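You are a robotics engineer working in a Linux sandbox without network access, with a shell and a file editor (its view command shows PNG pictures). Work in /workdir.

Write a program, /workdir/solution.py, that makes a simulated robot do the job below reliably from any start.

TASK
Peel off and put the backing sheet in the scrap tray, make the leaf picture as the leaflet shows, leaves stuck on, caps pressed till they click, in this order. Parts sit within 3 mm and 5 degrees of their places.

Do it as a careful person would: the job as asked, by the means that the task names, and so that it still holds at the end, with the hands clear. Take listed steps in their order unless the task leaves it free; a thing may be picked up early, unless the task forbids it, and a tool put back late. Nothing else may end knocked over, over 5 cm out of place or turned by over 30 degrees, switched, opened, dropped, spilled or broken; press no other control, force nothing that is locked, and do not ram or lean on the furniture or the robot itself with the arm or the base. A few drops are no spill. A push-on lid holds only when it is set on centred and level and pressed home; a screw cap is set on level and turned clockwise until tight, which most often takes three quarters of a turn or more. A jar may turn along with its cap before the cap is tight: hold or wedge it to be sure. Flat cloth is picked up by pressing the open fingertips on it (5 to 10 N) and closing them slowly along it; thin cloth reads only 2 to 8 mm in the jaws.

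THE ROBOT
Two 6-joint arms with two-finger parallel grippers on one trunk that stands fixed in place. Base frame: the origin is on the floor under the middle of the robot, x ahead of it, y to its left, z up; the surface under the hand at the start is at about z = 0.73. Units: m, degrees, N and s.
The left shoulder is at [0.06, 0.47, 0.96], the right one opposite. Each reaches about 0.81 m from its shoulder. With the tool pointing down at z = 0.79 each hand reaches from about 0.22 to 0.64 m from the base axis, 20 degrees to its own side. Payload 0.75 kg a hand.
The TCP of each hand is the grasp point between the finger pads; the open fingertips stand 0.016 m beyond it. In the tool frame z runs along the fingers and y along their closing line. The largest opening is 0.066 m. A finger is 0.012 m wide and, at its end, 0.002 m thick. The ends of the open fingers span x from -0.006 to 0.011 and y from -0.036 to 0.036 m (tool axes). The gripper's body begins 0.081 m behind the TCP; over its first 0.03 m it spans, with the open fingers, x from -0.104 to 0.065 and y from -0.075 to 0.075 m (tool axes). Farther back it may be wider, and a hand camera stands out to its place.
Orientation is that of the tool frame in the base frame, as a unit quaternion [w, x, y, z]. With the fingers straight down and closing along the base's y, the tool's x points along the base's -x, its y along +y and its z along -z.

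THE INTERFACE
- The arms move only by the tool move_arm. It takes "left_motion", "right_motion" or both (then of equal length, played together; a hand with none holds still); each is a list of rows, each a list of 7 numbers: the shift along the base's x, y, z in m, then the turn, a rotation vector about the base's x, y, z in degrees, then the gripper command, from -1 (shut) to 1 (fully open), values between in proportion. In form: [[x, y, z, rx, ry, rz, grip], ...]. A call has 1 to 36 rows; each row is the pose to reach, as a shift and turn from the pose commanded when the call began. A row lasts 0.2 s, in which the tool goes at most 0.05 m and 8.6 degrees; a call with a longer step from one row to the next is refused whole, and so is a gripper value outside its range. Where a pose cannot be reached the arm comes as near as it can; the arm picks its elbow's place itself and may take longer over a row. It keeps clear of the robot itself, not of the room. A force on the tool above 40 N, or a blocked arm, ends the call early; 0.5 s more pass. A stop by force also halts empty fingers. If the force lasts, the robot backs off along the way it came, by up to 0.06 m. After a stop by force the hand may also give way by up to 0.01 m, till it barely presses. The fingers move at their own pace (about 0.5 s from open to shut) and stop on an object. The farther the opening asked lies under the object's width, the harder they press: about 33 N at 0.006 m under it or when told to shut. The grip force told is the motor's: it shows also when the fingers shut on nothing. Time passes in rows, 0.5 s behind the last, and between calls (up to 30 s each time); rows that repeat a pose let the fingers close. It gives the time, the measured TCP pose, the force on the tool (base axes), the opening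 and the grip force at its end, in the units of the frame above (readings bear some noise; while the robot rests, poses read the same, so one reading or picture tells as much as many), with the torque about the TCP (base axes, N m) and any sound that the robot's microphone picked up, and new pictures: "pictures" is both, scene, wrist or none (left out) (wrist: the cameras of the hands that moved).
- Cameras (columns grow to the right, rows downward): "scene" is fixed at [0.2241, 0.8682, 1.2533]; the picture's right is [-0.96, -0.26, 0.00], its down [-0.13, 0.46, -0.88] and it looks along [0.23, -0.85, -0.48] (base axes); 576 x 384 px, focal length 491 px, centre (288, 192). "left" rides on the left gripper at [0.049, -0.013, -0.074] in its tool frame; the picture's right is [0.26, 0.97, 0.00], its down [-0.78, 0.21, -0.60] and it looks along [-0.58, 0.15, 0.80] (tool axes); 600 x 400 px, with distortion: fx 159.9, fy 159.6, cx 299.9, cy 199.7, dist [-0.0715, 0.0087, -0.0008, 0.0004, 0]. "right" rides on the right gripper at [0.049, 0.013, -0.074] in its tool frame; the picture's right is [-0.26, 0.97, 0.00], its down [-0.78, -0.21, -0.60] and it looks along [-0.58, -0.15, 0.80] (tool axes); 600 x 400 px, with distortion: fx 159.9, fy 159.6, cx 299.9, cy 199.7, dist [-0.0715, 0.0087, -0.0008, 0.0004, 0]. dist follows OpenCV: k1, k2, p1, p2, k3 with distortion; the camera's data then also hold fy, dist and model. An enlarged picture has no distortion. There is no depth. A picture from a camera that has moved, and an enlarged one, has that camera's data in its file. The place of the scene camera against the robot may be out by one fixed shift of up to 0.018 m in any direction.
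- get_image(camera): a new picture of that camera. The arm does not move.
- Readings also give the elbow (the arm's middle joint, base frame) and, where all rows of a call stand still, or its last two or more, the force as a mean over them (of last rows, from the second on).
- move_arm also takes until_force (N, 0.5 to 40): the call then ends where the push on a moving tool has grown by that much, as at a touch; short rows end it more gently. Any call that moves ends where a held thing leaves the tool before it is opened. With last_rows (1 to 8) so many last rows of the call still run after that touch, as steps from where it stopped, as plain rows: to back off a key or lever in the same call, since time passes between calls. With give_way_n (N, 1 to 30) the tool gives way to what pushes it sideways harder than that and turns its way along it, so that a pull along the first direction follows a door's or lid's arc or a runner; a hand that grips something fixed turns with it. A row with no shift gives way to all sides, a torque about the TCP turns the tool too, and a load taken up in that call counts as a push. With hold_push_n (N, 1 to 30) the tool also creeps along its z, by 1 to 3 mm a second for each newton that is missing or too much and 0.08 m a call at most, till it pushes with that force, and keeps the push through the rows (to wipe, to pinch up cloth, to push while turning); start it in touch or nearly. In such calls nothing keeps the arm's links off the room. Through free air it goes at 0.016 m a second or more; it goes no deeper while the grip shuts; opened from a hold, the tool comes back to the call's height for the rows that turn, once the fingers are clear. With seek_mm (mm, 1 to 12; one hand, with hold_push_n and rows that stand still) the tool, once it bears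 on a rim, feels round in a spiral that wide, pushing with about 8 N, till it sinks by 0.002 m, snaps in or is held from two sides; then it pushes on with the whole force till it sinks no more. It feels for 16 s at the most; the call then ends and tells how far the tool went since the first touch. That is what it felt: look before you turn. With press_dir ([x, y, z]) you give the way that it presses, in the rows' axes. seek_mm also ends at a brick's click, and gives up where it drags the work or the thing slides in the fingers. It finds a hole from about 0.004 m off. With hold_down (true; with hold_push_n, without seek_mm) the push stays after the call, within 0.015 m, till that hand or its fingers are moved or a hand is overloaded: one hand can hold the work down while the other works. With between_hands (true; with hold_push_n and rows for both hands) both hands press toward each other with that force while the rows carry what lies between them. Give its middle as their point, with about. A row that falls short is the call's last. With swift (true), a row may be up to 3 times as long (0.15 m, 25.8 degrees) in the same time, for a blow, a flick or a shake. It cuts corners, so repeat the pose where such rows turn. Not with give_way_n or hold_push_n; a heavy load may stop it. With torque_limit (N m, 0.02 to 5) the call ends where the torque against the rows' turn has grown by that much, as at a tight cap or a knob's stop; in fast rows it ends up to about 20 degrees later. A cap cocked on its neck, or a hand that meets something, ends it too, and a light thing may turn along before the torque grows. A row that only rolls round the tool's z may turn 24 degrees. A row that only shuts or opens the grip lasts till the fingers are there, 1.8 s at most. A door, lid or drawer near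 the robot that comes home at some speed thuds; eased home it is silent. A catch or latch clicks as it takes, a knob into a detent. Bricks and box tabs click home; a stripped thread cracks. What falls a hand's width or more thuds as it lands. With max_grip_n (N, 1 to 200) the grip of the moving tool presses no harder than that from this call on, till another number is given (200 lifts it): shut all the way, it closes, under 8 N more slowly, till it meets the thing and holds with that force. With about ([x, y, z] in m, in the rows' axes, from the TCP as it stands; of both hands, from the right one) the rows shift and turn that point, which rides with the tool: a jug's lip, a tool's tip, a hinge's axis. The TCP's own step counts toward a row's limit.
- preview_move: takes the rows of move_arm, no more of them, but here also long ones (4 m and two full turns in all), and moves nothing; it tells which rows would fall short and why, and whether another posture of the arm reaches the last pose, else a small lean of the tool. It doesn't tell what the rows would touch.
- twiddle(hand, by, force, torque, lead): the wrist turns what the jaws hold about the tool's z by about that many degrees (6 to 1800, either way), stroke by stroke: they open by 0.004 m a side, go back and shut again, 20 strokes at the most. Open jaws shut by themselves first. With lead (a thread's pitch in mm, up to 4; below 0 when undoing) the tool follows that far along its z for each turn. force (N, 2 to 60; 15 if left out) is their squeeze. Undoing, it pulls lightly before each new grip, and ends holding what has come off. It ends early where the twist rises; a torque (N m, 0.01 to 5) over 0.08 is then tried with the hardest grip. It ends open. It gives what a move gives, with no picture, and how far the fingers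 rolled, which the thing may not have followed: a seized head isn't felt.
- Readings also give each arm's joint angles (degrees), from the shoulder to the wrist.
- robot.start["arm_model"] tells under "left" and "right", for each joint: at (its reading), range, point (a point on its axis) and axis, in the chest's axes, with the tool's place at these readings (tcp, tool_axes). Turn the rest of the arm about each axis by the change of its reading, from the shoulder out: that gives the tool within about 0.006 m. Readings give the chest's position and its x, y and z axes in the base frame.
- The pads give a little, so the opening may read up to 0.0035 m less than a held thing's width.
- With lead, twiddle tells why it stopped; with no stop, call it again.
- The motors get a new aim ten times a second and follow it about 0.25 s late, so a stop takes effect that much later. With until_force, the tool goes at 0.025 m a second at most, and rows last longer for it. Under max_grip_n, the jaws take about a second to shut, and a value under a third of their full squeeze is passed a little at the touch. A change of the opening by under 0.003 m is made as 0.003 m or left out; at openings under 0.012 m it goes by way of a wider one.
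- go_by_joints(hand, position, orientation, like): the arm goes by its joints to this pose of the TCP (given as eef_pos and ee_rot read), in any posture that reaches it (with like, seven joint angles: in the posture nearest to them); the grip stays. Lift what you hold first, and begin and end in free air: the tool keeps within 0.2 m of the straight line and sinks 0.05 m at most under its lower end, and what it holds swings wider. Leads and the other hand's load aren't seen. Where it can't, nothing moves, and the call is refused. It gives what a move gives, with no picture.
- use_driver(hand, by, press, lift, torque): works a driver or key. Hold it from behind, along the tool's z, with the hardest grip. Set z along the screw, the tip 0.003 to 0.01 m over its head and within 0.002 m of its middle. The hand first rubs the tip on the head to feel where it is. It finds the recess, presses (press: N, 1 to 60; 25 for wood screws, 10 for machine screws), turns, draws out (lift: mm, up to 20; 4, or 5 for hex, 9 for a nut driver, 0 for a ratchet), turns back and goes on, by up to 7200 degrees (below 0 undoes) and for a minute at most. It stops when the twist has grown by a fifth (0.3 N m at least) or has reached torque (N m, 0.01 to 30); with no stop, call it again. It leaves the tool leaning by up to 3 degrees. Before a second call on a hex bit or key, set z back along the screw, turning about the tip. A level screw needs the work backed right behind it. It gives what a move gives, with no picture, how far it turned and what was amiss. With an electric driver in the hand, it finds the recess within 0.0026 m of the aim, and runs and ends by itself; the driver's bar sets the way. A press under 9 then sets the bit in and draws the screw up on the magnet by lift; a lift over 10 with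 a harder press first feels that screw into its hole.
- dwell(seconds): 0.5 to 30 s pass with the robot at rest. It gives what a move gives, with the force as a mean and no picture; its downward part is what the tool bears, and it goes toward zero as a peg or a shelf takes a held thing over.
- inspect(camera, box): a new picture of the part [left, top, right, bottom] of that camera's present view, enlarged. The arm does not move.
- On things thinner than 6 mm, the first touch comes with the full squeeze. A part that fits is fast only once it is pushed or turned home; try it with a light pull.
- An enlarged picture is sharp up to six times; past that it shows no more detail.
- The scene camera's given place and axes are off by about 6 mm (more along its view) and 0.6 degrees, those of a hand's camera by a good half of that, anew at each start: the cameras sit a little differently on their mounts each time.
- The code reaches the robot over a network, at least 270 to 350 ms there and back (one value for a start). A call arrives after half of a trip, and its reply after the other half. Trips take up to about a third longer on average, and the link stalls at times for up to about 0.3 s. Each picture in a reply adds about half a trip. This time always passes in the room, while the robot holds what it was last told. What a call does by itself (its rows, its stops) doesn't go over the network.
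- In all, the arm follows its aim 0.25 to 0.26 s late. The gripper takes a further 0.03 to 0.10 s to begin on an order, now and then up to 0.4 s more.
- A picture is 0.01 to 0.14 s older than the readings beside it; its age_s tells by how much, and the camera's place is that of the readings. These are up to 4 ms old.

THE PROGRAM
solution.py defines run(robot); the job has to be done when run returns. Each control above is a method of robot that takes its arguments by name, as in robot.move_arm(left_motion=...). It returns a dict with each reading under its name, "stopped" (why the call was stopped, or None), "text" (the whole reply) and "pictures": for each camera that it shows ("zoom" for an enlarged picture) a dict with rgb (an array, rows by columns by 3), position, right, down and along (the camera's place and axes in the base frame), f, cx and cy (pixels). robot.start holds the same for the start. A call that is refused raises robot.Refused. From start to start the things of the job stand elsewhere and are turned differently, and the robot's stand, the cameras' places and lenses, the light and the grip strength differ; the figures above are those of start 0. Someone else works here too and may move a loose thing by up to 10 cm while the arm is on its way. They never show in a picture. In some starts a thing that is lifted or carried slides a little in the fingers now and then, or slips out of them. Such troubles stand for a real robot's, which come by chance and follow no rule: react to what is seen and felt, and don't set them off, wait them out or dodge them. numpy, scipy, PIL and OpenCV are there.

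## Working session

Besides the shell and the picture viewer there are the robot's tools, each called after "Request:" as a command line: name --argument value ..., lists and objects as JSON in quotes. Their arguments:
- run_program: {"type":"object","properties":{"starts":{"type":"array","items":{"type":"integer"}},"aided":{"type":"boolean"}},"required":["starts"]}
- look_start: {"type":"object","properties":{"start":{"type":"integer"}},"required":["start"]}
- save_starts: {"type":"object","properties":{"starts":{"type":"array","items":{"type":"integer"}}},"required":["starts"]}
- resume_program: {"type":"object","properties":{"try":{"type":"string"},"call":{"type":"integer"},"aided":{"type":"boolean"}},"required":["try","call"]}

Start 0 reads:
time_s: 0.0
left_eef_pos: [0.3724, 0.1877, 1.0123]
left_ee_rot: [-0.004, 0.001, 1.0, 0.003]
left_contact_force: [0.5, -0.7, 0.3]
left_ft_torque: [0.03, 0.03, 0.01]
left_finger_gap: 0.066
left_grasp_force: 0.0
left_joint angles: [42.1, 12.8, 0.0, 82.4, 0.1, 85.5, 41.9]
left_elbow: [0.1519, 0.3871, 1.2389]
right_eef_pos: [0.342, -0.0835, 1.012]
right_ee_rot: [-0.004, -0.003, 1.0, -0.006]
right_contact_force: [0.1, 1.0, -1.2]
right_ft_torque: [0.02, -0.09, 0.01]
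right_finger_gap: 0.066
right_grasp_force: 0.1
right_joint angles: [53.9, 25.2, 0.0, 63.8, 0.0, 91.9, 53.6]
right_elbow: [0.1668, -0.323, 1.206]
chest position: [0.0001, 0.0001, 0.96]
chest axes: [[1.0, 0.0, 0.0], [0.0, 1.0, 0.0], [0.0, 0.0, 1.0]]
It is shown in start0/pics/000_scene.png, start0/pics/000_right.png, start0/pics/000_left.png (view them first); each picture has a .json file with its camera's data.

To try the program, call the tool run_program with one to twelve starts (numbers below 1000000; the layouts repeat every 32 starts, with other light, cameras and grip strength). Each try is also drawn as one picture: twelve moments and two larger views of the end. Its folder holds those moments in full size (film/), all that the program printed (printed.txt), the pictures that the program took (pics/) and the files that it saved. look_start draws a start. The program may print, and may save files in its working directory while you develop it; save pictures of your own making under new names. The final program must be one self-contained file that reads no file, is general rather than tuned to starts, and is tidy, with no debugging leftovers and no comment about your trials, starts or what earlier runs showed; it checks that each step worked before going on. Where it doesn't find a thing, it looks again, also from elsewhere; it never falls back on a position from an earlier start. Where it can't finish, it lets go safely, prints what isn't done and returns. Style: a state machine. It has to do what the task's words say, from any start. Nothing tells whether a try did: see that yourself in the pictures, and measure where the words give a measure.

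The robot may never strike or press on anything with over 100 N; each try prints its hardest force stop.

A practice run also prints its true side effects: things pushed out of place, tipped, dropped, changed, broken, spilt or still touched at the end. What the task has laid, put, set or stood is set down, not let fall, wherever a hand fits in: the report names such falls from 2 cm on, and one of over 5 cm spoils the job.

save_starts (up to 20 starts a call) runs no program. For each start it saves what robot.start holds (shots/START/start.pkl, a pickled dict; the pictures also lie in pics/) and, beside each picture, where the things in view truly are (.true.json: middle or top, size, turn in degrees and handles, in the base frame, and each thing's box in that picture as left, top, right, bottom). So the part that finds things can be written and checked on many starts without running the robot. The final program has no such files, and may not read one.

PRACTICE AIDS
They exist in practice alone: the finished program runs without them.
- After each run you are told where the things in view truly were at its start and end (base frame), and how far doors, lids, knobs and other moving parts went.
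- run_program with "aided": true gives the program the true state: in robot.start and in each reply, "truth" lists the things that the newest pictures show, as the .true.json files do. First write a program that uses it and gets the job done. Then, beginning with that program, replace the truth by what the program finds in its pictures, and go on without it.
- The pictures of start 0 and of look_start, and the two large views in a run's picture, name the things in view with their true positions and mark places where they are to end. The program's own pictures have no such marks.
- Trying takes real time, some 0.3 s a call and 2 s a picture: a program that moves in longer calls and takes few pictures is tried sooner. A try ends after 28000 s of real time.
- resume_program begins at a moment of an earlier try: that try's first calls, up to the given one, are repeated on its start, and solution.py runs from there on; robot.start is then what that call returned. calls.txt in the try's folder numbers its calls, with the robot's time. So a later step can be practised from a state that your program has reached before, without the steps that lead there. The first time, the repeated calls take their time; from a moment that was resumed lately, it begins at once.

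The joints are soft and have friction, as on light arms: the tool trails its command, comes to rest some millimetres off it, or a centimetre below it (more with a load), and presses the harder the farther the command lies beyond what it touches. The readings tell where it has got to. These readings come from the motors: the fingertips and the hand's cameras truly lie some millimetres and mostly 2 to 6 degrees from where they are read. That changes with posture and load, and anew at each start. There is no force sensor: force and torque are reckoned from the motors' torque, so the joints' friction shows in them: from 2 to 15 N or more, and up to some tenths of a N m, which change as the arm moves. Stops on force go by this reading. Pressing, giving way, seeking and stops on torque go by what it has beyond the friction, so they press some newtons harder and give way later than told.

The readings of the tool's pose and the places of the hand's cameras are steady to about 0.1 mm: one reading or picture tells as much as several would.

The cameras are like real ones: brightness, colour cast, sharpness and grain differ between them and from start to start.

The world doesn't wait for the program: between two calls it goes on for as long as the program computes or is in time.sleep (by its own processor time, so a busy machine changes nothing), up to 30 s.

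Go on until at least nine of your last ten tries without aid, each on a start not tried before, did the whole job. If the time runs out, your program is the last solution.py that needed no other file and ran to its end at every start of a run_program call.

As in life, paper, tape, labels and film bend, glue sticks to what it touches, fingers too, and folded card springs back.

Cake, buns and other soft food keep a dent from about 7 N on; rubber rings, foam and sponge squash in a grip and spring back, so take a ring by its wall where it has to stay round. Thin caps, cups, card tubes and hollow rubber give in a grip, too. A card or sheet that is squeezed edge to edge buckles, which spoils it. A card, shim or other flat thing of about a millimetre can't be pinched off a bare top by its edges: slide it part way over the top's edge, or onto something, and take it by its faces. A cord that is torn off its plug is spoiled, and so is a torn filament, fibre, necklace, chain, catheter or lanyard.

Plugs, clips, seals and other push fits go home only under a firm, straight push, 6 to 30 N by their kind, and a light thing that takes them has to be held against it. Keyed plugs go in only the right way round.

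```bash
cd /workdir; ls -laR . | head -50; cat start0/pics/*.json; nproc; free -g; python3 -V
```

```text
.:
total 16
drwxr-xr-x  4 agent agent 4096 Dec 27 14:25 .
drwxr-xr-x 22 root  root  4096 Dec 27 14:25 ..
drwxr-xr-x  2 agent agent 4096 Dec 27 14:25 pics
drwxr-xr-x  3 agent agent 4096 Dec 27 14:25 start0

./pics:
total 8
drwxr-xr-x 2 agent agent 4096 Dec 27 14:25 .
drwxr-xr-x 4 agent agent 4096 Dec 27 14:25 ..

./start0:
total 12
drwxr-xr-x 3 agent agent 4096 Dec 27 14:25 .
drwxr-xr-x 4 agent agent 4096 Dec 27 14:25 ..
drwxr-xr-x 2 agent agent 4096 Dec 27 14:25 pics

./start0/pics:
total 1128
drwxr-xr-x 2 agent agent   4096 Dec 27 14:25 .
drwxr-xr-x 3 agent agent   4096 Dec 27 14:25 ..
-rw-r--r-- 1 agent agent    276 Jan  1  1970 000_left.json
-rw-r--r-- 1 agent agent 365325 Jan  1  1970 000_left.png
-rw-r--r-- 1 agent agent    277 Jan  1  1970 000_right.json
-rw-r--r-- 1 agent agent 368367 Jan  1  1970 000_right.png
-rw-r--r-- 1 agent agent    198 Jan  1  1970 000_scene.json
-rw-r--r-- 1 agent agent 394989 Jan  1  1970 000_scene.png
{"position": [0.3246, 0.1747, 1.087], "right": [-0.2531, 0.9674, 0.0093], "down": [0.7808, 0.1985, 0.5924], "along": [0.5712, 0.1572, -0.8057], "f": 159.9, "cx": 299.9, "cy": 199.7, "fy": 159.6, "dist": [-0.0715, 0.0087, -0.0008, 0.0004, 0], "model": "radial", "age_s": 0.104}{"position": [0.2944, -0.0699, 1.0863], "right": [0.2523, 0.9675, -0.0139], "down": [0.7805, -0.195, 0.594], "along": [0.572, -0.1608, -0.8043], "f": 159.9, "cx": 299.9, "cy": 199.7, "fy": 159.6, "dist": [-0.0715, 0.0087, -0.0008, 0.0004, 0], "model": "radial", "age_s": 0.111}{"position": [0.2241, 0.8682, 1.2533], "right": [-0.9644, -0.2646, 0.0], "down": [-0.1257, 0.4581, -0.8799], "along": [0.2328, -0.8486, -0.4751], "f": 490.9, "cx": 288.0, "cy": 192.0, "age_s":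 0.12}2
               total        used        free      shared  buff/cache   available
Mem:               3           0           3           0           0           3
Swap:              0           0           0
Python 3.13.15
```

View /workdir/start0/pics/000_scene.png

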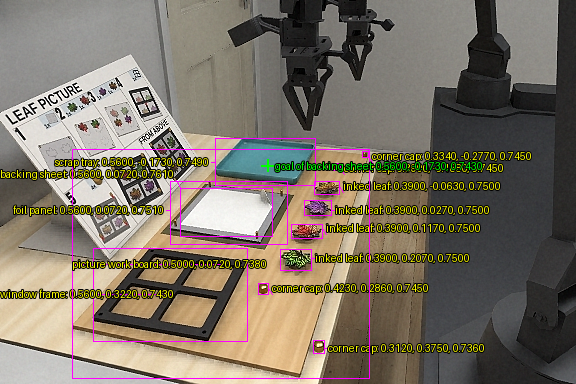

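View /workdir/start0/pics/000_right.png

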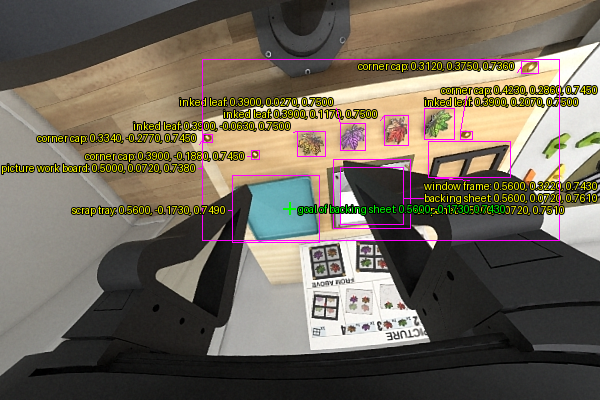

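View /workdir/start0/pics/000_left.png

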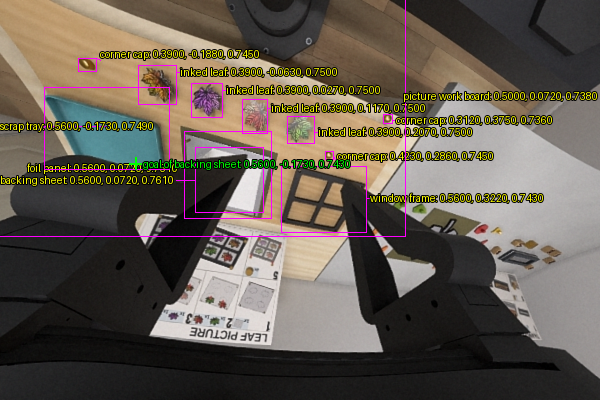

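Request:
save_starts --starts '[0,1,2,3,4,5,6,7,8,9,10,11,12,13,14,15]'

```text
shots/0: start.pkl, pics/000_scene.true.json, pics/000_right.true.json, pics/000_left.true.json
shots/1: start.pkl, pics/000_scene.true.json, pics/000_right.true.json, pics/000_left.true.json
shots/2: start.pkl, pics/000_scene.true.json, pics/000_right.true.json, pics/000_left.true.json
shots/3: start.pkl, pics/000_scene.true.json, pics/000_right.true.json, pics/000_left.true.json
shots/4: start.pkl, pics/000_scene.true.json, pics/000_right.true.json, pics/000_left.true.json
shots/5: start.pkl, pics/000_scene.true.json, pics/000_right.true.json, pics/000_left.true.json
shots/6: start.pkl, pics/000_scene.true.json, pics/000_right.true.json, pics/000_left.true.json
shots/7: start.pkl, pics/000_scene.true.json, pics/000_right.true.json, pics/000_left.true.json
shots/8: start.pkl, pics/000_scene.true.json, pics/000_right.true.json, pics/000_left.true.json
shots/9: start.pkl, pics/000_scene.true.json, pics/000_right.true.json, pics/000_left.true.json
shots/10: start.pkl, pics/000_scene.true.json, pics/000_right.true.json, pics/000_left.true.json
shots/11: start.pkl, pics/000_scene.true.json, pics/000_right.true.json, pics/000_left.true.json
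shots/12: start.pkl, pics/000_scene.true.json, pics/000_right.true.json, pics/000_left.true.json
shots/13: start.pkl, pics/000_scene.true.json, pics/000_right.true.json, pics/000_left.true.json
shots/14: start.pkl, pics/000_scene.true.json, pics/000_right.true.json, pics/000_left.true.json
shots/15: start.pkl, pics/000_scene.true.json, pics/000_right.true.json, pics/000_left.true.json
```

Request:
look_start --start 1

```text
time_s: 0.0
left_eef_pos: [0.3206, 0.1475, 1.0335]
left_ee_rot: [-0.006, 0.001, 1.0, 0.005]
left_contact_force: [0.1, 0.4, -0.2]
left_ft_torque: [-0.01, -0.06, 0.01]
left_finger_gap: 0.066
left_grasp_force: 0.0
left_joint angles: [51.0, 11.5, 0.0, 80.2, 0.2, 89.3, 50.8]
left_elbow: [0.1341, 0.3779, 1.242]
right_eef_pos: [0.2768, -0.0783, 1.0624]
right_ee_rot: [-0.005, -0.003, 1.0, -0.007]
right_contact_force: [-0.3, -0.3, -0.8]
right_ft_torque: [0.02, 0.0, -0.03]
right_finger_gap: 0.066
right_grasp_force: 0.0
right_joint angles: [60.9, 18.8, 0.0, 64.0, 0.2, 98.2, 60.6]
right_elbow: [0.135, -0.3359, 1.225]
chest position: [-0.0001, -0.0001, 0.96]
chest axes: [[1.0, 0.0004, 0.0], [-0.0004, 1.0, 0.0], [0.0, 0.0, 1.0]]
pictures: runs/002_start1/pics/000_scene.png, runs/002_start1/pics/000_right.png, runs/002_start1/pics/000_left.png
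```

```bash
cd /workdir; ls shots/0 shots/0/pics; cat shots/0/pics/000_scene.true.json; python3 -c "
import pickle
d=pickle.load(open('shots/0/start.pkl','rb'))
for k,v in d.items():
    if k=='pictures': print({a:{x:(y if x!='rgb' else y.shape) for x,y in b.items()} for a,b in v.items()})
    else: print(k,':',v)
"; pip list 2>/dev/null
```

```text
shots/0:
pics
start.pkl

shots/0/pics:
000_left.json
000_left.png
000_left.true.json
000_right.json
000_right.png
000_right.true.json
000_scene.json
000_scene.png
000_scene.true.json
{"time_s": 0.0, "things": [{"name": "backing sheet", "centre": [0.56, 0.072, 0.761], "size": [0.154, 0.154, 0.03], "yaw": -90.0, "tilt": 0, "foot_top_z": [0.746, 0.776], "box": [180, 188, 272, 236]}, {"name": "scrap tray", "top": [0.56, -0.173, 0.743], "size": [0.194, 0.194], "yaw": -90.0}, {"name": "inked leaf", "centre": [0.39, 0.117, 0.75], "size": [0.05, 0.056, 0.006], "yaw": -102.0, "tilt": 0, "foot_top_z": [0.747, 0.753], "box": [291, 224, 322, 238]}, {"name": "inked leaf", "centre": [0.39, 0.207, 0.75], "size": [0.056, 0.053, 0.006], "yaw": -75.0, "tilt": 0, "foot_top_z": [0.747, 0.753], "box": [280, 249, 311, 270]}, {"name": "inked leaf", "centre": [0.39, -0.063, 0.75], "size": [0.056, 0.053, 0.006], "yaw": -82.0, "tilt": 0, "foot_top_z": [0.747, 0.753], "box": [314, 181, 339, 194]}, {"name": "inked leaf", "centre": [0.39, 0.027, 0.75], "size": [0.05, 0.056, 0.006], "yaw": -110.0, "tilt": 0, "foot_top_z": [0.747, 0.753], "box": [304, 200, 331, 215]}, {"name": "window frame", "centre": [0.56, 0.322, 0.743], "size": [0.184, 0.184, 0.008], "yaw": -88.0, "tilt": 0, "foot_top_z": [0.739, 0.747], "box": [93, 248, 247, 341]}, {"name": "corner cap", "centre": [0.423, 0.286, 0.745], "size": [0.015, 0.015, 0.012], "yaw": -113.0, "tilt": 0, "foot_top_z":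 [0.739, 0.751], "box": [258, 283, 268, 294]}, {"name": "corner cap", "centre": [0.312, 0.375, 0.736], "size": [0.015, 0.015, 0.012], "yaw": 9.0, "tilt": 0, "foot_top_z": [0.73, 0.742], "box": [313, 340, 324, 353]}, {"name": "corner cap", "centre": [0.39, -0.188, 0.745], "size": [0.015, 0.015, 0.012], "yaw": -23.0, "tilt": 0, "foot_top_z": [0.739, 0.751], "box": [333, 163, 340, 170]}, {"name": "corner cap", "centre": [0.334, -0.277, 0.745], "size": [0.015, 0.015, 0.012], "yaw": 160.0, "tilt": 0, "foot_top_z": [0.739, 0.751], "box": [362, 151, 368, 157]}, {"name": "picture work board", "centre": [0.5, 0.072, 0.738], "size": [0.72, 0.35, 0.017], "yaw": -90.0, "tilt": 0, "foot_top_z": [0.73, 0.747], "box": [72, 149, 369, 378]}, {"name": "foil panel", "centre": [0.56, 0.072, 0.751], "size": [0.184, 0.184, 0.021], "yaw": -90.0, "tilt": 0, "foot_top_z": [0.74, 0.761], "box": [170, 181, 287, 244]}, {"name": "scrap tray", "centre": [0.56, -0.173, 0.749], "size": [0.2, 0.2, 0.02], "yaw": -90.0, "tilt": 0, "foot_top_z": [0.739, 0.759], "box": [215, 138, 315, 185]}]}stopped : None
text : time_s: 0.0
left_eef_pos: [0.3724, 0.1877, 1.0123]
left_ee_rot: [-0.004, 0.001, 1.0, 0.003]
left_contact_force: [0.5, -0.7, 0.3]
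left_ft_torque: [0.03, 0.03, 0.01]
left_finger_gap: 0.066
left_grasp_force: 0.0
left_joint angles: [42.1, 12.8, 0.0, 82.4, 0.1, 85.5, 41.9]
left_elbow: [0.1519, 0.3871, 1.2389]
right_eef_pos: [0.342, -0.0835, 1.012]
right_ee_rot: [-0.004, -0.003, 1.0, -0.006]
right_contact_force: [0.1, 1.0, -1.2]
right_ft_torque: [0.02, -0.09, 0.01]
right_finger_gap: 0.066
right_grasp_force: 0.1
right_joint angles: [53.9, 25.2, 0.0, 63.8, 0.0, 91.9, 53.6]
right_elbow: [0.1668, -0.323, 1.206]
chest position: [0.0001, 0.0001, 0.96]
chest axes: [[1.0, 0.0, 0.0], [0.0, 1.0, 0.0], [0.0, 0.0, 1.0]]
time_s : 0.0
left_eef_pos : [0.3724, 0.1877, 1.0123]
left_ee_rot : [-0.004, 0.001, 1.0, 0.003]
left_contact_force : [0.5, -0.7, 0.3]
left_ft_torque : [0.03, 0.03, 0.01]
left_finger_gap : 0.066
left_grasp_force : 0.0
left_joint angles : [42.1, 12.8, 0.0, 82.4, 0.1, 85.5, 41.9]
left_elbow : [0.1519, 0.3871, 1.2389]
right_eef_pos : [0.342, -0.0835, 1.012]
right_ee_rot : [-0.004, -0.003, 1.0, -0.006]
right_contact_force : [0.1, 1.0, -1.2]
right_ft_torque : [0.02, -0.09, 0.01]
right_finger_gap : 0.066
right_grasp_force : 0.1
right_joint angles : [53.9, 25.2, 0.0, 63.8, 0.0, 91.9, 53.6]
right_elbow : [0.1668, -0.323, 1.206]
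chest position : [0.0001, 0.0001, 0.96]
chest axes : [[1.0, 0.0, 0.0], [0.0, 1.0, 0.0], [0.0, 0.0, 1.0]]
{'scene': {'position': array([0.2241, 0.8682, 1.2533]), 'right': array([-0.9644, -0.2646,  0.    ]), 'down': array([-0.1257,  0.4581, -0.8799]), 'along': array([ 0.2328, -0.8486, -0.4751]), 'f': 490.9, 'cx': 288.0, 'cy': 192.0, 'age_s': 0.12, 'rgb': (384, 576, 3)}, 'right': {'position': array([ 0.2944, -0.0699,  1.0863]), 'right': array([ 0.2523,  0.9675, -0.0139]), 'down': array([ 0.7805, -0.195 ,  0.594 ]), 'along': array([ 0.572 , -0.1608, -0.8043]), 'f': 159.9, 'cx': 299.9, 'cy': 199.7, 'fy': 159.6, 'dist': array([-0.0715,  0.0087, -0.0008,  0.0004,  0.    ]), 'model': 'radial', 'age_s': 0.111, 'rgb': (400, 600, 3)}, 'left': {'position': array([0.3246, 0.1747, 1.087 ]), 'right': array([-0.2531,  0.9674,  0.0093]), 'down': array([0.7808, 0.1985, 0.5924]), 'along': array([ 0.5712,  0.1572, -0.8057]), 'f': 159.9, 'cx': 299.9, 'cy': 199.7, 'fy': 159.6, 'dist': array([-0.0715,  0.0087, -0.0008,  0.0004,  0.    ]), 'model': 'radial', 'age_s': 0.104, 'rgb': (400, 600, 3)}}
arm_model : {'left': {'at': [42.09, 12.78, 0.0, 82.41, 0.07, 85.51, 41.92], 'range': [[-175.0, 175.0], [-104.0, 70.0], [0.0, 0.0], [2.0, 178.0], [-175.0, 175.0], [-105.0, 126.0], [-175.0, 175.0]], 'point': [[0.06, 0.47, -0.048], [0.06, 0.47, 0.0], [0.06, 0.47, 0.0], [0.1523, 0.3866, 0.2794], [0.3002, 0.2531, 0.2613], [0.3741, 0.1863, 0.2523], [0.373, 0.1871, 0.1475]], 'axis': [[0.0, 0.0, -1.0], [0.6703, 0.7421, 0.0], [0.0, 0.0, 0.0], [0.6703, 0.7421, 0.0], [-0.7391, 0.6675, 0.0904], [0.6702, 0.7422, -0.0013], [0.0099, -0.0072, 0.9999]], 'slides': [False, False, False, False, False, False, False], 'tcp': [0.3722, 0.1878, 0.0525], 'tool_axes': [[-1.0, 0.0021, 0.0091], [0.0021, 1.0, 0.0071], [-0.0091, 0.0072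, -0.9999]]}, 'right': {'at': [53.9, 25.16, 0.0, 63.78, -0.03, 91.95, 53.59], 'range': [[-175.0, 175.0], [-104.0, 70.0], [0.0, 0.0], [2.0, 178.0], [-175.0, 175.0], [-105.0, 126.0], [-175.0, 175.0]], 'point': [[0.06, -0.47, -0.0481], [0.06, -0.47, 0.0], [0.06, -0.47, 0.0], [0.1669, -0.3234, 0.2462], [0.2847, -0.1618, 0.2499], [0.3436, -0.081, 0.2517], [0.3427, -0.0824, 0.147]], 'axis': [[0.0, 0.0, 1.0], [-0.808, 0.5892, 0.0], [0.0, 0.0, 0.0], [-0.808, 0.5892, 0.0], [0.5891, 0.8079, 0.0184], [-0.808, 0.5892, -0.0005], [-0.0088, -0.0129, -0.9999]], 'slides': [False, False, False, False, False, False, False], 'tcp': [0.342, -0.0836, 0.052], 'tool_axes': [[-1.0, -0.0045, 0.008], [-0.0046, 0.9999, -0.0129], [-0.008, -0.0129, -0.9999]]}}
```

View /workdir/runs/002_start1/pics/000_scene.png

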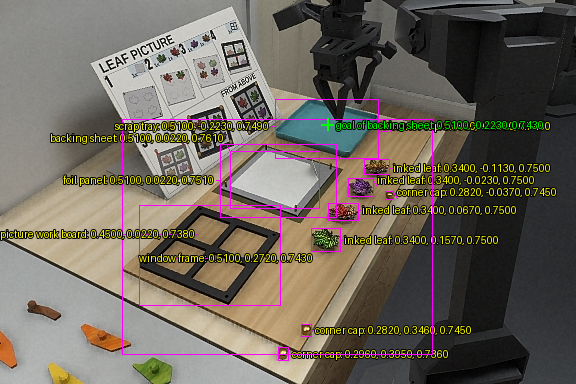

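Request:
save_starts --starts '[16,17,18,19,20,21,22,23,24,25,26,27,28,29,30,31]'

```text
shots/16: start.pkl, pics/000_scene.true.json, pics/000_right.true.json, pics/000_left.true.json
shots/17: start.pkl, pics/000_scene.true.json, pics/000_right.true.json, pics/000_left.true.json
shots/18: start.pkl, pics/000_scene.true.json, pics/000_right.true.json, pics/000_left.true.json
shots/19: start.pkl, pics/000_scene.true.json, pics/000_right.true.json, pics/000_left.true.json
shots/20: start.pkl, pics/000_scene.true.json, pics/000_right.true.json, pics/000_left.true.json
shots/21: start.pkl, pics/000_scene.true.json, pics/000_right.true.json, pics/000_left.true.json
shots/22: start.pkl, pics/000_scene.true.json, pics/000_right.true.json, pics/000_left.true.json
shots/23: start.pkl, pics/000_scene.true.json, pics/000_right.true.json, pics/000_left.true.json
shots/24: start.pkl, pics/000_scene.true.json, pics/000_right.true.json, pics/000_left.true.json
shots/25: start.pkl, pics/000_scene.true.json, pics/000_right.true.json, pics/000_left.true.json
shots/26: start.pkl, pics/000_scene.true.json, pics/000_right.true.json, pics/000_left.true.json
shots/27: start.pkl, pics/000_scene.true.json, pics/000_right.true.json, pics/000_left.true.json
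shots/28: start.pkl, pics/000_scene.true.json, pics/000_right.true.json, pics/000_left.true.json
shots/29: start.pkl, pics/000_scene.true.json, pics/000_right.true.json, pics/000_left.true.json
shots/30: start.pkl, pics/000_scene.true.json, pics/000_right.true.json, pics/000_left.true.json
shots/31: start.pkl, pics/000_scene.true.json, pics/000_right.true.json, pics/000_left.true.json
```

```bash
cd /workdir; cat > tab.py <<'E'
import json,pickle,numpy as np,glob
for s in range(32):
    th={}
    for c in ['scene','left','right']:
        try: T=json.load(open(f'shots/{s}/pics/000_{c}.true.json'))['things']
        except: continue
        for t in T:
            if 'centre' in t: th[(t['name'],tuple(t['centre']))]=t
    d=pickle.load(open(f'shots/{s}/start.pkl','rb'))
    print('==',s,'L',d['left_eef_pos'],'R',d['right_eef_pos'],'cam',d['pictures']['scene']['position'], d['pictures']['scene']['f'])
    by={}
    for (n,c),t in th.items(): by.setdefault(n,[]).append((c,t['yaw']))
    for n in sorted(by): print('   ',n,' '.join(f"{list(c)}/{y:.0f}" for c,y in sorted(by[n],key=lambda a:a[0][1])))
E
python3 tab.py; python3 -c "import cv2,scipy,numpy,PIL;print(cv2.__version__,scipy.__version__,numpy.__version__,PIL.__version__)"; python3 -c "import matplotlib"; python3 -c "import mujoco"
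```

```text
== 0 L [0.3724, 0.1877, 1.0123] R [0.342, -0.0835, 1.012] cam [0.2241 0.8682 1.2533] 490.9
    backing sheet [0.56, 0.072, 0.761]/-90
    corner cap [0.334, -0.277, 0.745]/160 [0.39, -0.188, 0.745]/-23 [0.423, 0.286, 0.745]/-113 [0.312, 0.375, 0.736]/9
    foil panel [0.56, 0.072, 0.751]/-90
    inked leaf [0.39, -0.063, 0.75]/-82 [0.39, 0.027, 0.75]/-110 [0.39, 0.117, 0.75]/-102 [0.39, 0.207, 0.75]/-75
    picture work board [0.5, 0.072, 0.738]/-90
    scrap tray [0.56, -0.173, 0.749]/-90
    window frame [0.56, 0.322, 0.743]/-88
== 1 L [0.3206, 0.1475, 1.0335] R [0.2768, -0.0783, 1.0624] cam [0.0833 0.7772 1.3631] 494.7
    backing sheet [0.51, 0.022, 0.761]/-90
    corner cap [0.386, -0.296, 0.745]/148 [0.282, -0.037, 0.745]/-29 [0.282, 0.346, 0.745]/40 [0.296, 0.395, 0.736]/39
    foil panel [0.51, 0.022, 0.751]/-90
    inked leaf [0.34, -0.113, 0.75]/-82 [0.34, -0.023, 0.75]/-110 [0.34, 0.067, 0.75]/-102 [0.34, 0.157, 0.75]/-75
    picture work board [0.45, 0.022, 0.738]/-90
    scrap tray [0.51, -0.223, 0.749]/-90
    window frame [0.51, 0.272, 0.743]/-88
== 2 L [0.3503, 0.2277, 0.9823] R [0.2805, -0.0656, 1.0473] cam [ 0.0856 -0.7246  1.2257] 527.5
    backing sheet [0.56, 0.072, 0.761]/-90
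    corner cap [0.473, -0.299, 0.736]/-132 [0.377, -0.257, 0.745]/76 [0.363, 0.292, 0.745]/-104 [0.373, 0.41, 0.745]/92
    foil panel [0.56, 0.072, 0.751]/-90
    inked leaf [0.39, -0.063, 0.75]/-82 [0.39, 0.027, 0.75]/-110 [0.39, 0.117, 0.75]/-102 [0.39, 0.207, 0.75]/-75
    leaf pane [0.496, 0.558, 0.739]/0
    picture work board [0.5, 0.072, 0.738]/-90
    scrap tray [0.56, -0.173, 0.749]/-90
    window frame [0.56, 0.322, 0.743]/-88
== 3 L [0.4183, 0.2764, 1.0442] R [0.344, -0.0766, 0.9818] cam [0.1205 0.8518 1.3497] 493.9
    backing sheet [0.56, 0.122, 0.761]/-90
    corner cap [0.36, -0.163, 0.745]/176 [0.391, -0.088, 0.745]/12 [0.316, 0.242, 0.736]/105 [0.369, 0.362, 0.745]/-157
    foil panel [0.56, 0.122, 0.751]/-90
    inked leaf [0.39, -0.013, 0.75]/-82 [0.39, 0.077, 0.75]/-110 [0.39, 0.167, 0.75]/-102 [0.39, 0.257, 0.75]/-75
    picture work board [0.5, 0.122, 0.738]/-90
    scrap tray [0.56, -0.123, 0.749]/-90
    window frame [0.56, 0.372, 0.743]/-88
== 4 L [0.3164, 0.1581, 1.0612] R [0.3342, -0.1133, 1.0502] cam [ 0.2052 -0.7991  1.7767] 527.5
    backing sheet [0.51, 0.072, 0.761]/-90
    corner cap [0.29, -0.169, 0.745]/-153 [0.263, -0.034, 0.737]/96 [0.261, 0.036, 0.736]/-138 [0.368, 0.451, 0.736]/170
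    foil panel [0.51, 0.072, 0.751]/-90
    inked leaf [0.34, -0.063, 0.75]/-82 [0.34, 0.027, 0.75]/-110 [0.34, 0.117, 0.75]/-102 [0.34, 0.207, 0.75]/-75
    picture work board [0.45, 0.072, 0.738]/-90
    scrap tray [0.51, -0.173, 0.749]/-90
    window frame [0.51, 0.322, 0.743]/-88
== 5 L [0.3752, 0.1822, 0.9837] R [0.2712, -0.1, 1.0583] cam [ 0.2255 -0.6847  1.4417] 440.7
    backing sheet [0.51, 0.022, 0.761]/-90
    corner cap [0.286, -0.334, 0.745]/2 [0.289, -0.213, 0.745]/159 [0.279, 0.134, 0.745]/58 [0.315, 0.363, 0.745]/-166
    foil panel [0.51, 0.022, 0.751]/-90
    inked leaf [0.34, -0.113, 0.75]/-82 [0.34, -0.023, 0.75]/-110 [0.34, 0.067, 0.75]/-102 [0.34, 0.157, 0.75]/-75
    leaf pane [0.552, 0.496, 0.739]/144 [0.446, 0.508, 0.739]/0
    picture work board [0.45, 0.022, 0.738]/-90
    scrap tray [0.51, -0.223, 0.749]/-90
    window frame [0.51, 0.272, 0.743]/-88
== 6 L [0.3335, 0.1149, 0.9864] R [0.2694, -0.1029, 1.0578] cam [ 0.1359 -0.6574  1.4253] 524.6
    backing sheet [0.51, 0.022, 0.761]/-90
    corner cap [0.287, -0.221, 0.745]/76 [0.262, -0.044, 0.736]/180 [0.261, 0.114, 0.737]/83 [0.334, 0.213, 0.745]/-77
    foil panel [0.51, 0.022, 0.751]/-90
    inked leaf [0.34, -0.113, 0.75]/-82 [0.34, -0.023, 0.75]/-110 [0.34, 0.067, 0.75]/-102 [0.34, 0.157, 0.75]/-75
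    picture work board [0.45, 0.022, 0.738]/-90
    scrap tray [0.51, -0.223, 0.749]/-90
    window frame [0.51, 0.272, 0.743]/-88
== 7 L [0.327, 0.1328, 1.0484] R [0.3282, -0.1294, 1.0401] cam [0.0882 0.8661 1.0702] 511.1
    backing sheet [0.51, 0.022, 0.761]/-90
    corner cap [0.304, -0.311, 0.745]/-128 [0.305, -0.232, 0.745]/47 [0.334, 0.357, 0.745]/-173 [0.315, 0.395, 0.736]/-39
    foil panel [0.51, 0.022, 0.751]/-90
    inked leaf [0.34, -0.113, 0.75]/-82 [0.34, -0.023, 0.75]/-110 [0.34, 0.067, 0.75]/-102 [0.34, 0.157, 0.75]/-75
    picture work board [0.45, 0.022, 0.738]/-90
    scrap tray [0.51, -0.223, 0.749]/-90
    window frame [0.51, 0.272, 0.743]/-88
== 8 L [0.3159, 0.1581, 1.0691] R [0.3161, -0.157, 1.0454] cam [-0.2538  0.4473  1.0731] 523.3
    backing sheet [0.56, -0.028, 0.761]/-90
    corner cap [0.406, -0.378, 0.745]/117 [0.33, 0.006, 0.745]/-22 [0.381, 0.303, 0.745]/-126 [0.437, 0.324, 0.745]/-47
    foil panel [0.56, -0.028, 0.751]/-90
    inked leaf [0.39, -0.163, 0.75]/-82 [0.39, -0.073, 0.75]/-110 [0.39, 0.017, 0.75]/-102 [0.39, 0.107, 0.75]/-75
    picture work board [0.5, -0.028, 0.738]/-90
    scrap tray [0.56, -0.273, 0.749]/-90
    window frame [0.56, 0.222, 0.743]/-88
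== 9 L [0.2788, 0.0759, 1.0616] R [0.3599, -0.2111, 1.0295] cam [ 0.2541 -0.7335  1.4256] 469.6
    backing sheet [0.56, -0.028, 0.761]/-90
    corner cap [0.385, -0.369, 0.745]/124 [0.342, -0.308, 0.745]/18 [0.311, 0.138, 0.736]/102 [0.358, 0.221, 0.745]/-122
    foil panel [0.56, -0.028, 0.751]/-90
    inked leaf [0.39, -0.163, 0.75]/-82 [0.39, -0.073, 0.75]/-110 [0.39, 0.017, 0.75]/-102 [0.39, 0.107, 0.75]/-75
    picture work board [0.5, -0.028, 0.738]/-90
    scrap tray [0.56, -0.273, 0.749]/-90
    window frame [0.56, 0.222, 0.743]/-88
== 10 L [0.3863, 0.1577, 0.9802] R [0.3229, -0.1419, 1.0075] cam [0.0643 0.8559 1.1525] 527.5
    backing sheet [0.61, 0.072, 0.761]/-90
    corner cap [0.391, -0.247, 0.745]/-68 [0.45, -0.157, 0.745]/-111 [0.36, 0.102, 0.736]/-4 [0.452, 0.389, 0.745]/22
    foil panel [0.61, 0.072, 0.751]/-90
    inked leaf [0.44, -0.063, 0.75]/-82 [0.44, 0.027, 0.75]/-110 [0.44, 0.117, 0.75]/-102 [0.44, 0.207, 0.75]/-75
    picture work board [0.55, 0.072, 0.738]/-90
    scrap tray [0.61, -0.173, 0.749]/-90
    window frame [0.62, 0.332, 0.743]/-177
== 11 L [0.3775, 0.2809, 1.0442] R [0.2871, -0.0208, 1.0163] cam [ 0.2194 -0.5979  1.3863] 507.6
    backing sheet [0.46, 0.122, 0.761]/-90
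    corner cap [0.267, -0.125, 0.745]/145 [0.226, 0.123, 0.745]/-169 [0.284, 0.322, 0.745]/150 [0.299, 0.362, 0.745]/-139
    foil panel [0.46, 0.122, 0.751]/-90
    inked leaf [0.29, -0.013, 0.75]/-82 [0.29, 0.077, 0.75]/-110 [0.29, 0.167, 0.75]/-102 [0.29, 0.257, 0.75]/-75
    leaf pane [0.396, 0.608, 0.739]/0
    leaf picture leaflet [0.736, 0.121, 0.863]/-85
    picture work board [0.4, 0.122, 0.738]/-90
    scrap tray [0.46, -0.123, 0.749]/-90
    window frame [0.46, 0.372, 0.743]/-88
== 12 L [0.3053, 0.1783, 1.064] R [0.2832, -0.0521, 1.0725] cam [ 0.1055 -0.1029  1.7372] 472.1
    backing sheet [0.46, 0.072, 0.761]/-90
    corner cap [0.216, -0.24, 0.739]/-33 [0.27, -0.2, 0.745]/33 [0.21, 0.247, 0.736]/37 [0.294, 0.398, 0.745]/-142
    foil panel [0.46, 0.072, 0.751]/-90
    inked leaf [0.29, -0.063, 0.75]/-82 [0.29, 0.027, 0.75]/-110 [0.29, 0.117, 0.75]/-102 [0.29, 0.207, 0.75]/-75
    picture work board [0.4, 0.072, 0.738]/-90
    scrap tray [0.46, -0.173, 0.749]/-90
    window frame [0.46, 0.322, 0.743]/-88
== 13 L [0.2811, 0.0658, 1.0653] R [0.3275, -0.1312, 1.0354] cam [0.1072 0.7571 1.1031] 527.5
    backing sheet [0.56, -0.028, 0.761]/-90
    corner cap [0.431, -0.362, 0.745]/-77 [0.335, -0.308, 0.745]/135 [0.315, 0.179, 0.736]/-173 [0.388, 0.278, 0.745]/101
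    foil panel [0.56, -0.028, 0.751]/-90
    inked leaf [0.39, -0.163, 0.75]/-82 [0.39, -0.073, 0.75]/-110 [0.39, 0.017, 0.75]/-102 [0.39, 0.107, 0.75]/-75
    picture work board [0.5, -0.028, 0.738]/-90
    scrap tray [0.56, -0.273, 0.749]/-90
    window frame [0.56, 0.222, 0.743]/-88
== 14 L [0.3796, 0.1713, 0.989] R [0.3727, -0.1868, 0.9904] cam [ 0.2053 -0.7971  1.0877] 527.5
    backing sheet [0.51, 0.072, 0.761]/-90
    corner cap [0.325, -0.231, 0.745]/-2 [0.303, -0.193, 0.745]/167 [0.263, -0.003, 0.736]/-175 [0.291, 0.43, 0.745]/54
    foil panel [0.51, 0.072, 0.751]/-90
    inked leaf [0.34, -0.063, 0.75]/-82 [0.34, 0.027, 0.75]/-110 [0.34, 0.117, 0.75]/-102 [0.34, 0.207, 0.75]/-75
    leaf picture leaflet [0.747, 0.041, 0.863]/-91
    picture work board [0.45, 0.072, 0.738]/-90
    scrap tray [0.51, -0.173, 0.749]/-90
    window frame [0.51, 0.322, 0.743]/-88
== 15 L [0.3479, 0.2313, 0.9882] R [0.343, -0.08, 0.9986] cam [ 0.2244 -0.6057  1.3762] 517.2
    backing sheet [0.61, 0.122, 0.761]/-90
    corner cap [0.456, -0.182, 0.745]/11 [0.377, -0.023, 0.745]/126 [0.366, 0.145, 0.736]/-150 [0.363, 0.181, 0.736]/-44
    foil panel [0.61, 0.122, 0.751]/-90
    inked leaf [0.44, -0.013, 0.75]/-82 [0.44, 0.077, 0.75]/-110 [0.44, 0.167, 0.75]/-102 [0.44, 0.257, 0.75]/-75
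    picture work board [0.55, 0.122, 0.738]/-90
    scrap tray [0.61, -0.123, 0.749]/-90
    window frame [0.61, 0.372, 0.743]/-88
== 16 L [0.4146, 0.2391, 1.0087] R [0.2762, -0.0843, 1.0451] cam [ 0.2375 -0.6775  1.4357] 482.5
    backing sheet [0.51, 0.022, 0.761]/-90
    corner cap [0.313, -0.281, 0.745]/88 [0.278, -0.125, 0.745]/32 [0.287, 0.227, 0.745]/123 [0.357, 0.346, 0.745]/83
    foil panel [0.51, 0.022, 0.751]/-90
    inked leaf [0.34, -0.113, 0.75]/-82 [0.34, -0.023, 0.75]/-110 [0.34, 0.067, 0.75]/-102 [0.34, 0.157, 0.75]/-75
    leaf pane [0.552, 0.496, 0.739]/144 [0.446, 0.508, 0.739]/0
    picture work board [0.45, 0.022, 0.738]/-90
    scrap tray [0.51, -0.223, 0.749]/-90
    window frame [0.51, 0.272, 0.743]/-88
== 17 L [0.2784, 0.0769, 1.0522] R [0.386, -0.2482, 0.9795] cam [0.1695 0.5711 1.5258] 499.7
    backing sheet [0.51, -0.028, 0.761]/-90
    corner cap [0.301, -0.329, 0.745]/17 [0.304, -0.24, 0.745]/110 [0.282, 0.072, 0.745]/-109 [0.295, 0.258, 0.745]/123
    foil panel [0.51, -0.028, 0.751]/-90
    inked leaf [0.34, -0.163, 0.75]/-82 [0.34, -0.073, 0.75]/-110 [0.34, 0.017, 0.75]/-102 [0.34, 0.107, 0.75]/-75
    picture work board [0.45, -0.028, 0.738]/-90
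    scrap tray [0.51, -0.273, 0.749]/-90
    window frame [0.51, 0.222, 0.743]/-88
== 18 L [0.3181, 0.1541, 1.0603] R [0.3272, -0.1315, 1.0532] cam [-0.0279 -0.3281  1.6109] 527.5
    backing sheet [0.51, 0.022, 0.761]/-90
    corner cap [0.376, -0.246, 0.745]/-161 [0.294, -0.203, 0.745]/-114 [0.388, 0.318, 0.745]/60 [0.349, 0.361, 0.745]/-67
    foil panel [0.51, 0.022, 0.751]/-90
    inked leaf [0.34, -0.113, 0.75]/-82 [0.34, -0.023, 0.75]/-110 [0.34, 0.067, 0.75]/-102 [0.34, 0.157, 0.75]/-75
    picture work board [0.45, 0.022, 0.738]/-90
    scrap tray [0.51, -0.223, 0.749]/-90
    window frame [0.51, 0.272, 0.743]/-88
== 19 L [0.264, 0.1175, 1.0673] R [0.3293, -0.1259, 0.9995] cam [ 0.1883 -0.8319  1.0707] 500.8
    backing sheet [0.51, 0.022, 0.761]/-90
    corner cap [0.353, -0.352, 0.736]/-13 [0.261, -0.024, 0.736]/-166 [0.277, 0.04, 0.745]/-130 [0.281, 0.103, 0.745]/92
    foil panel [0.51, 0.022, 0.751]/-90
    inked leaf [0.34, -0.113, 0.75]/-82 [0.34, -0.023, 0.75]/-110 [0.34, 0.067, 0.75]/-102 [0.34, 0.157, 0.75]/-75
    picture work board [0.45, 0.022, 0.738]/-90
    scrap tray [0.51, -0.223, 0.749]/-90
    window frame [0.51, 0.272, 0.743]/-88
== 20 L [0.2789, 0.0719, 1.0473] R [0.4004, -0.3113, 1.0106] cam [-0.3829  0.8529  2.1221] 527.5
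    backing sheet [0.46, -0.028, 0.761]/-90
    corner cap [0.294, -0.37, 0.745]/5 [0.252, -0.226, 0.745]/11 [0.208, -0.07, 0.736]/0 [0.309, 0.299, 0.745]/138
    foil panel [0.46, -0.028, 0.751]/-90
    inked leaf [0.29, -0.163, 0.75]/-82 [0.29, -0.073, 0.75]/-110 [0.29, 0.017, 0.75]/-102 [0.29, 0.107, 0.75]/-75
    leaf picture leaflet [0.716, -0.099, 0.863]/-93
    picture work board [0.4, -0.028, 0.738]/-90
    scrap tray [0.46, -0.273, 0.749]/-90
    window frame [0.46, 0.222, 0.743]/-88
== 21 L [0.3736, 0.1837, 0.9775] R [0.3115, -0.1664, 1.0531] cam [0.2628 0.7947 1.3403] 468.0
    backing sheet [0.56, 0.022, 0.761]/-90
    corner cap [0.436, -0.246, 0.745]/-94 [0.343, -0.211, 0.745]/159 [0.332, 0.202, 0.745]/-78 [0.406, 0.348, 0.745]/160
    foil panel [0.56, 0.022, 0.751]/-90
    inked leaf [0.39, -0.113, 0.75]/-82 [0.39, -0.023, 0.75]/-110 [0.39, 0.067, 0.75]/-102 [0.39, 0.157, 0.75]/-75
    leaf pane [0.496, 0.508, 0.739]/0
    picture work board [0.5, 0.022, 0.738]/-90
    scrap tray [0.56, -0.223, 0.749]/-90
    window frame [0.56, 0.272, 0.743]/-88
== 22 L [0.4158, 0.2798, 1.0391] R [0.2868, -0.0209, 0.9467] cam [0.2304 0.8522 1.4   ] 523.1
    backing sheet [0.51, 0.122, 0.761]/-90
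    corner cap [0.365, -0.219, 0.745]/19 [0.384, -0.134, 0.745]/-118 [0.262, 0.379, 0.736]/6 [0.296, 0.396, 0.745]/-67
    foil panel [0.51, 0.122, 0.751]/-90
    inked leaf [0.34, -0.013, 0.75]/-82 [0.34, 0.077, 0.75]/-110 [0.34, 0.167, 0.75]/-102 [0.34, 0.257, 0.75]/-75
    picture work board [0.45, 0.122, 0.738]/-90
    scrap tray [0.51, -0.123, 0.749]/-90
    window frame [0.51, 0.372, 0.743]/-88
== 23 L [0.4478, 0.2633, 0.9693] R [0.3234, -0.1413, 1.0597] cam [ 0.0241 -0.7601  1.2476] 483.4
    backing sheet [0.51, 0.022, 0.761]/-90
    corner cap [0.334, -0.348, 0.736]/83 [0.363, -0.286, 0.745]/-91 [0.26, -0.018, 0.737]/85 [0.306, 0.393, 0.736]/-175
    foil panel [0.51, 0.022, 0.751]/-90
    inked leaf [0.34, -0.113, 0.75]/-82 [0.34, -0.023, 0.75]/-110 [0.34, 0.067, 0.75]/-102 [0.34, 0.157, 0.75]/-75
    leaf pane [0.552, 0.496, 0.739]/144 [0.446, 0.508, 0.739]/0
    picture work board [0.45, 0.022, 0.738]/-90
    scrap tray [0.491, -0.224, 0.749]/-180
    window frame [0.51, 0.272, 0.743]/-88
== 24 L [0.3431, 0.0783, 0.998] R [0.3546, -0.2194, 0.9983] cam [ 0.0991 -0.7281  1.438 ] 464.2
    backing sheet [0.51, -0.078, 0.761]/-90
    corner cap [0.296, -0.403, 0.745]/19 [0.381, -0.278, 0.745]/-22 [0.262, 0.019, 0.736]/79 [0.33, 0.163, 0.745]/-56
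    foil panel [0.51, -0.078, 0.751]/-90
    inked leaf [0.34, -0.213, 0.75]/-82 [0.34, -0.123, 0.75]/-110 [0.34, -0.033, 0.75]/-102 [0.34, 0.057, 0.75]/-75
    leaf pane [0.446, 0.408, 0.739]/0
    leaf picture leaflet [0.751, -0.099, 0.863]/-93
    picture work board [0.45, -0.078, 0.738]/-90
    scrap tray [0.51, -0.323, 0.749]/-90
    window frame [0.51, 0.172, 0.743]/-88
== 25 L [0.3487, 0.0481, 0.9958] R [0.361, -0.2092, 1.0408] cam [ 0.3275 -0.7958  1.4039] 459.2
    backing sheet [0.56, -0.078, 0.761]/-90
    corner cap [0.354, -0.422, 0.745]/17 [0.428, -0.408, 0.745]/-2 [0.36, 0.154, 0.745]/-3 [0.414, 0.183, 0.745]/13
    foil panel [0.56, -0.078, 0.751]/-90
    inked leaf [0.39, -0.213, 0.75]/-82 [0.39, -0.123, 0.75]/-110 [0.39, -0.033, 0.75]/-102 [0.39, 0.057, 0.75]/-75
    picture work board [0.5, -0.078, 0.738]/-90
    scrap tray [0.56, -0.323, 0.749]/-90
    window frame [0.56, 0.172, 0.743]/-88
== 26 L [0.3512, 0.2267, 1.0462] R [0.3421, -0.0835, 0.9693] cam [ 0.2868 -0.9309  1.6014] 527.5
    backing sheet [0.51, 0.072, 0.761]/-90
    corner cap [0.385, -0.223, 0.745]/114 [0.279, -0.208, 0.745]/124 [0.3, 0.286, 0.745]/-114 [0.318, 0.443, 0.736]/139
    foil panel [0.51, 0.072, 0.751]/-90
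    inked leaf [0.34, -0.063, 0.75]/-82 [0.34, 0.027, 0.75]/-110 [0.34, 0.117, 0.75]/-102 [0.34, 0.207, 0.75]/-75
    picture work board [0.45, 0.072, 0.738]/-90
    scrap tray [0.51, -0.173, 0.749]/-90
    window frame [0.51, 0.322, 0.743]/-88
== 27 L [0.3923, 0.1397, 0.9673] R [0.3229, -0.1422, 0.9953] cam [0.4021 0.7506 1.3502] 426.8
    backing sheet [0.51, 0.022, 0.761]/-90
    corner cap [0.334, -0.332, 0.745]/153 [0.261, 0.1, 0.736]/32 [0.382, 0.256, 0.745]/-157 [0.32, 0.336, 0.745]/103
    foil panel [0.51, 0.022, 0.751]/-90
    inked leaf [0.34, -0.113, 0.75]/-82 [0.34, -0.023, 0.75]/-110 [0.34, 0.067, 0.75]/-102 [0.34, 0.157, 0.75]/-75
    leaf pane [0.446, 0.508, 0.739]/0
    leaf picture leaflet [0.773, -0.03, 0.863]/-99
    picture work board [0.45, 0.022, 0.738]/-90
    scrap tray [0.51, -0.223, 0.749]/-90
    window frame [0.51, 0.272, 0.743]/-88
== 28 L [0.3262, 0.1344, 1.0342] R [0.3229, -0.1417, 1.046] cam [ 0.047  -0.0199  1.7578] 456.4
    backing sheet [0.46, -0.028, 0.761]/-90
    corner cap [0.248, -0.301, 0.745]/-91 [0.206, -0.113, 0.736]/-60 [0.275, 0.188, 0.745]/-144 [0.229, 0.309, 0.745]/-47
    foil panel [0.46, -0.028, 0.751]/-90
    inked leaf [0.29, -0.163, 0.75]/-82 [0.29, -0.073, 0.75]/-110 [0.29, 0.017, 0.75]/-102 [0.29, 0.107, 0.75]/-75
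    leaf pane [0.396, 0.458, 0.739]/0
    picture work board [0.4, -0.028, 0.738]/-90
    scrap tray [0.46, -0.273, 0.749]/-90
    window frame [0.46, 0.222, 0.743]/-88
== 29 L [0.3354, 0.1109, 0.9889] R [0.4187, -0.2475, 1.0092] cam [ 0.2054 -0.252   1.7464] 471.6
    backing sheet [0.46, -0.028, 0.761]/-90
    corner cap [0.317, -0.305, 0.745]/83 [0.217, -0.178, 0.736]/-45 [0.216, 0.108, 0.739]/63 [0.258, 0.312, 0.745]/-150
    foil panel [0.46, -0.028, 0.751]/-90
    inked leaf [0.29, -0.163, 0.75]/-82 [0.29, -0.073, 0.75]/-110 [0.29, 0.017, 0.75]/-102 [0.29, 0.107, 0.75]/-75
    leaf pane [0.396, 0.458, 0.739]/0
    leaf picture leaflet [0.747, -0.068, 0.863]/-80
    picture work board [0.4, -0.028, 0.738]/-90
    scrap tray [0.46, -0.273, 0.749]/-90
    window frame [0.46, 0.222, 0.743]/-88
== 30 L [0.3414, 0.0879, 1.0055] R [0.372, -0.189, 1.0249] cam [0.0792 0.7849 1.1958] 527.5
    backing sheet [0.51, -0.028, 0.761]/-90
    corner cap [0.33, -0.361, 0.745]/47 [0.382, -0.311, 0.745]/0 [0.261, 0.174, 0.736]/-99 [0.291, 0.224, 0.745]/15
    foil panel [0.51, -0.028, 0.751]/-90
    inked leaf [0.34, -0.163, 0.75]/-82 [0.34, -0.073, 0.75]/-110 [0.34, 0.017, 0.75]/-102 [0.34, 0.107, 0.75]/-75
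    leaf picture leaflet [0.754, -0.123, 0.863]/-88
    picture work board [0.45, -0.028, 0.738]/-90
    scrap tray [0.51, -0.273, 0.749]/-90
    window frame [0.51, 0.222, 0.743]/-88
== 31 L [0.3273, 0.131, 0.9902] R [0.2716, -0.0971, 1.0665] cam [0.0861 0.824  1.1558] 516.2
    backing sheet [0.51, 0.022, 0.761]/-90
    corner cap [0.302, -0.3, 0.745]/167 [0.359, -0.294, 0.745]/73 [0.296, 0.262, 0.745]/-166 [0.349, 0.361, 0.745]/97
    foil panel [0.51, 0.022, 0.751]/-90
    inked leaf [0.34, -0.113, 0.75]/-82 [0.34, -0.023, 0.75]/-110 [0.34, 0.067, 0.75]/-102 [0.34, 0.157, 0.75]/-75
    picture work board [0.45, 0.022, 0.738]/-90
    scrap tray [0.51, -0.223, 0.749]/-90
    window frame [0.51, 0.272, 0.743]/-88
4.12.0 1.16.1 2.3.5 12.3.0Traceback (most recent call last):
  File "<string>", line 1, in <module>
    import matplotlib
ModuleNotFoundError: No module named 'matplotlib'
```

```bash
cd /workdir; cat > solution.py <<'E'
import numpy as np
from PIL import Image
def run(robot):
    n=[0]
    def z(cam,box):
        r=robot.inspect(camera=cam,box=box)
        p=r['pictures']['zoom']
        print(cam,box,p['rgb'].shape,{k:v for k,v in p.items() if k!='rgb'})
    z('scene',[0,40,200,260])
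    z('scene',[160,160,300,253])
    z('scene',[260,170,360,275])
    z('scene',[80,230,260,350])
    z('scene',[240,270,288,302])
    z('scene',[220,180,290,226])
    z('right',[290,230,430,360])
    r=robot.move_arm(right_motion=[[0.02*i,0.02*i,-0.01*i,0,0,0,1] for i in range(1,7)],left_motion=[[0,0.03*i,0,0,0,0,1] for i in range(1,7)],pictures='both')
    print(r['text'])
    print({k:type(v) for k,v in r.items()})
E
```

```text
(no output)
```

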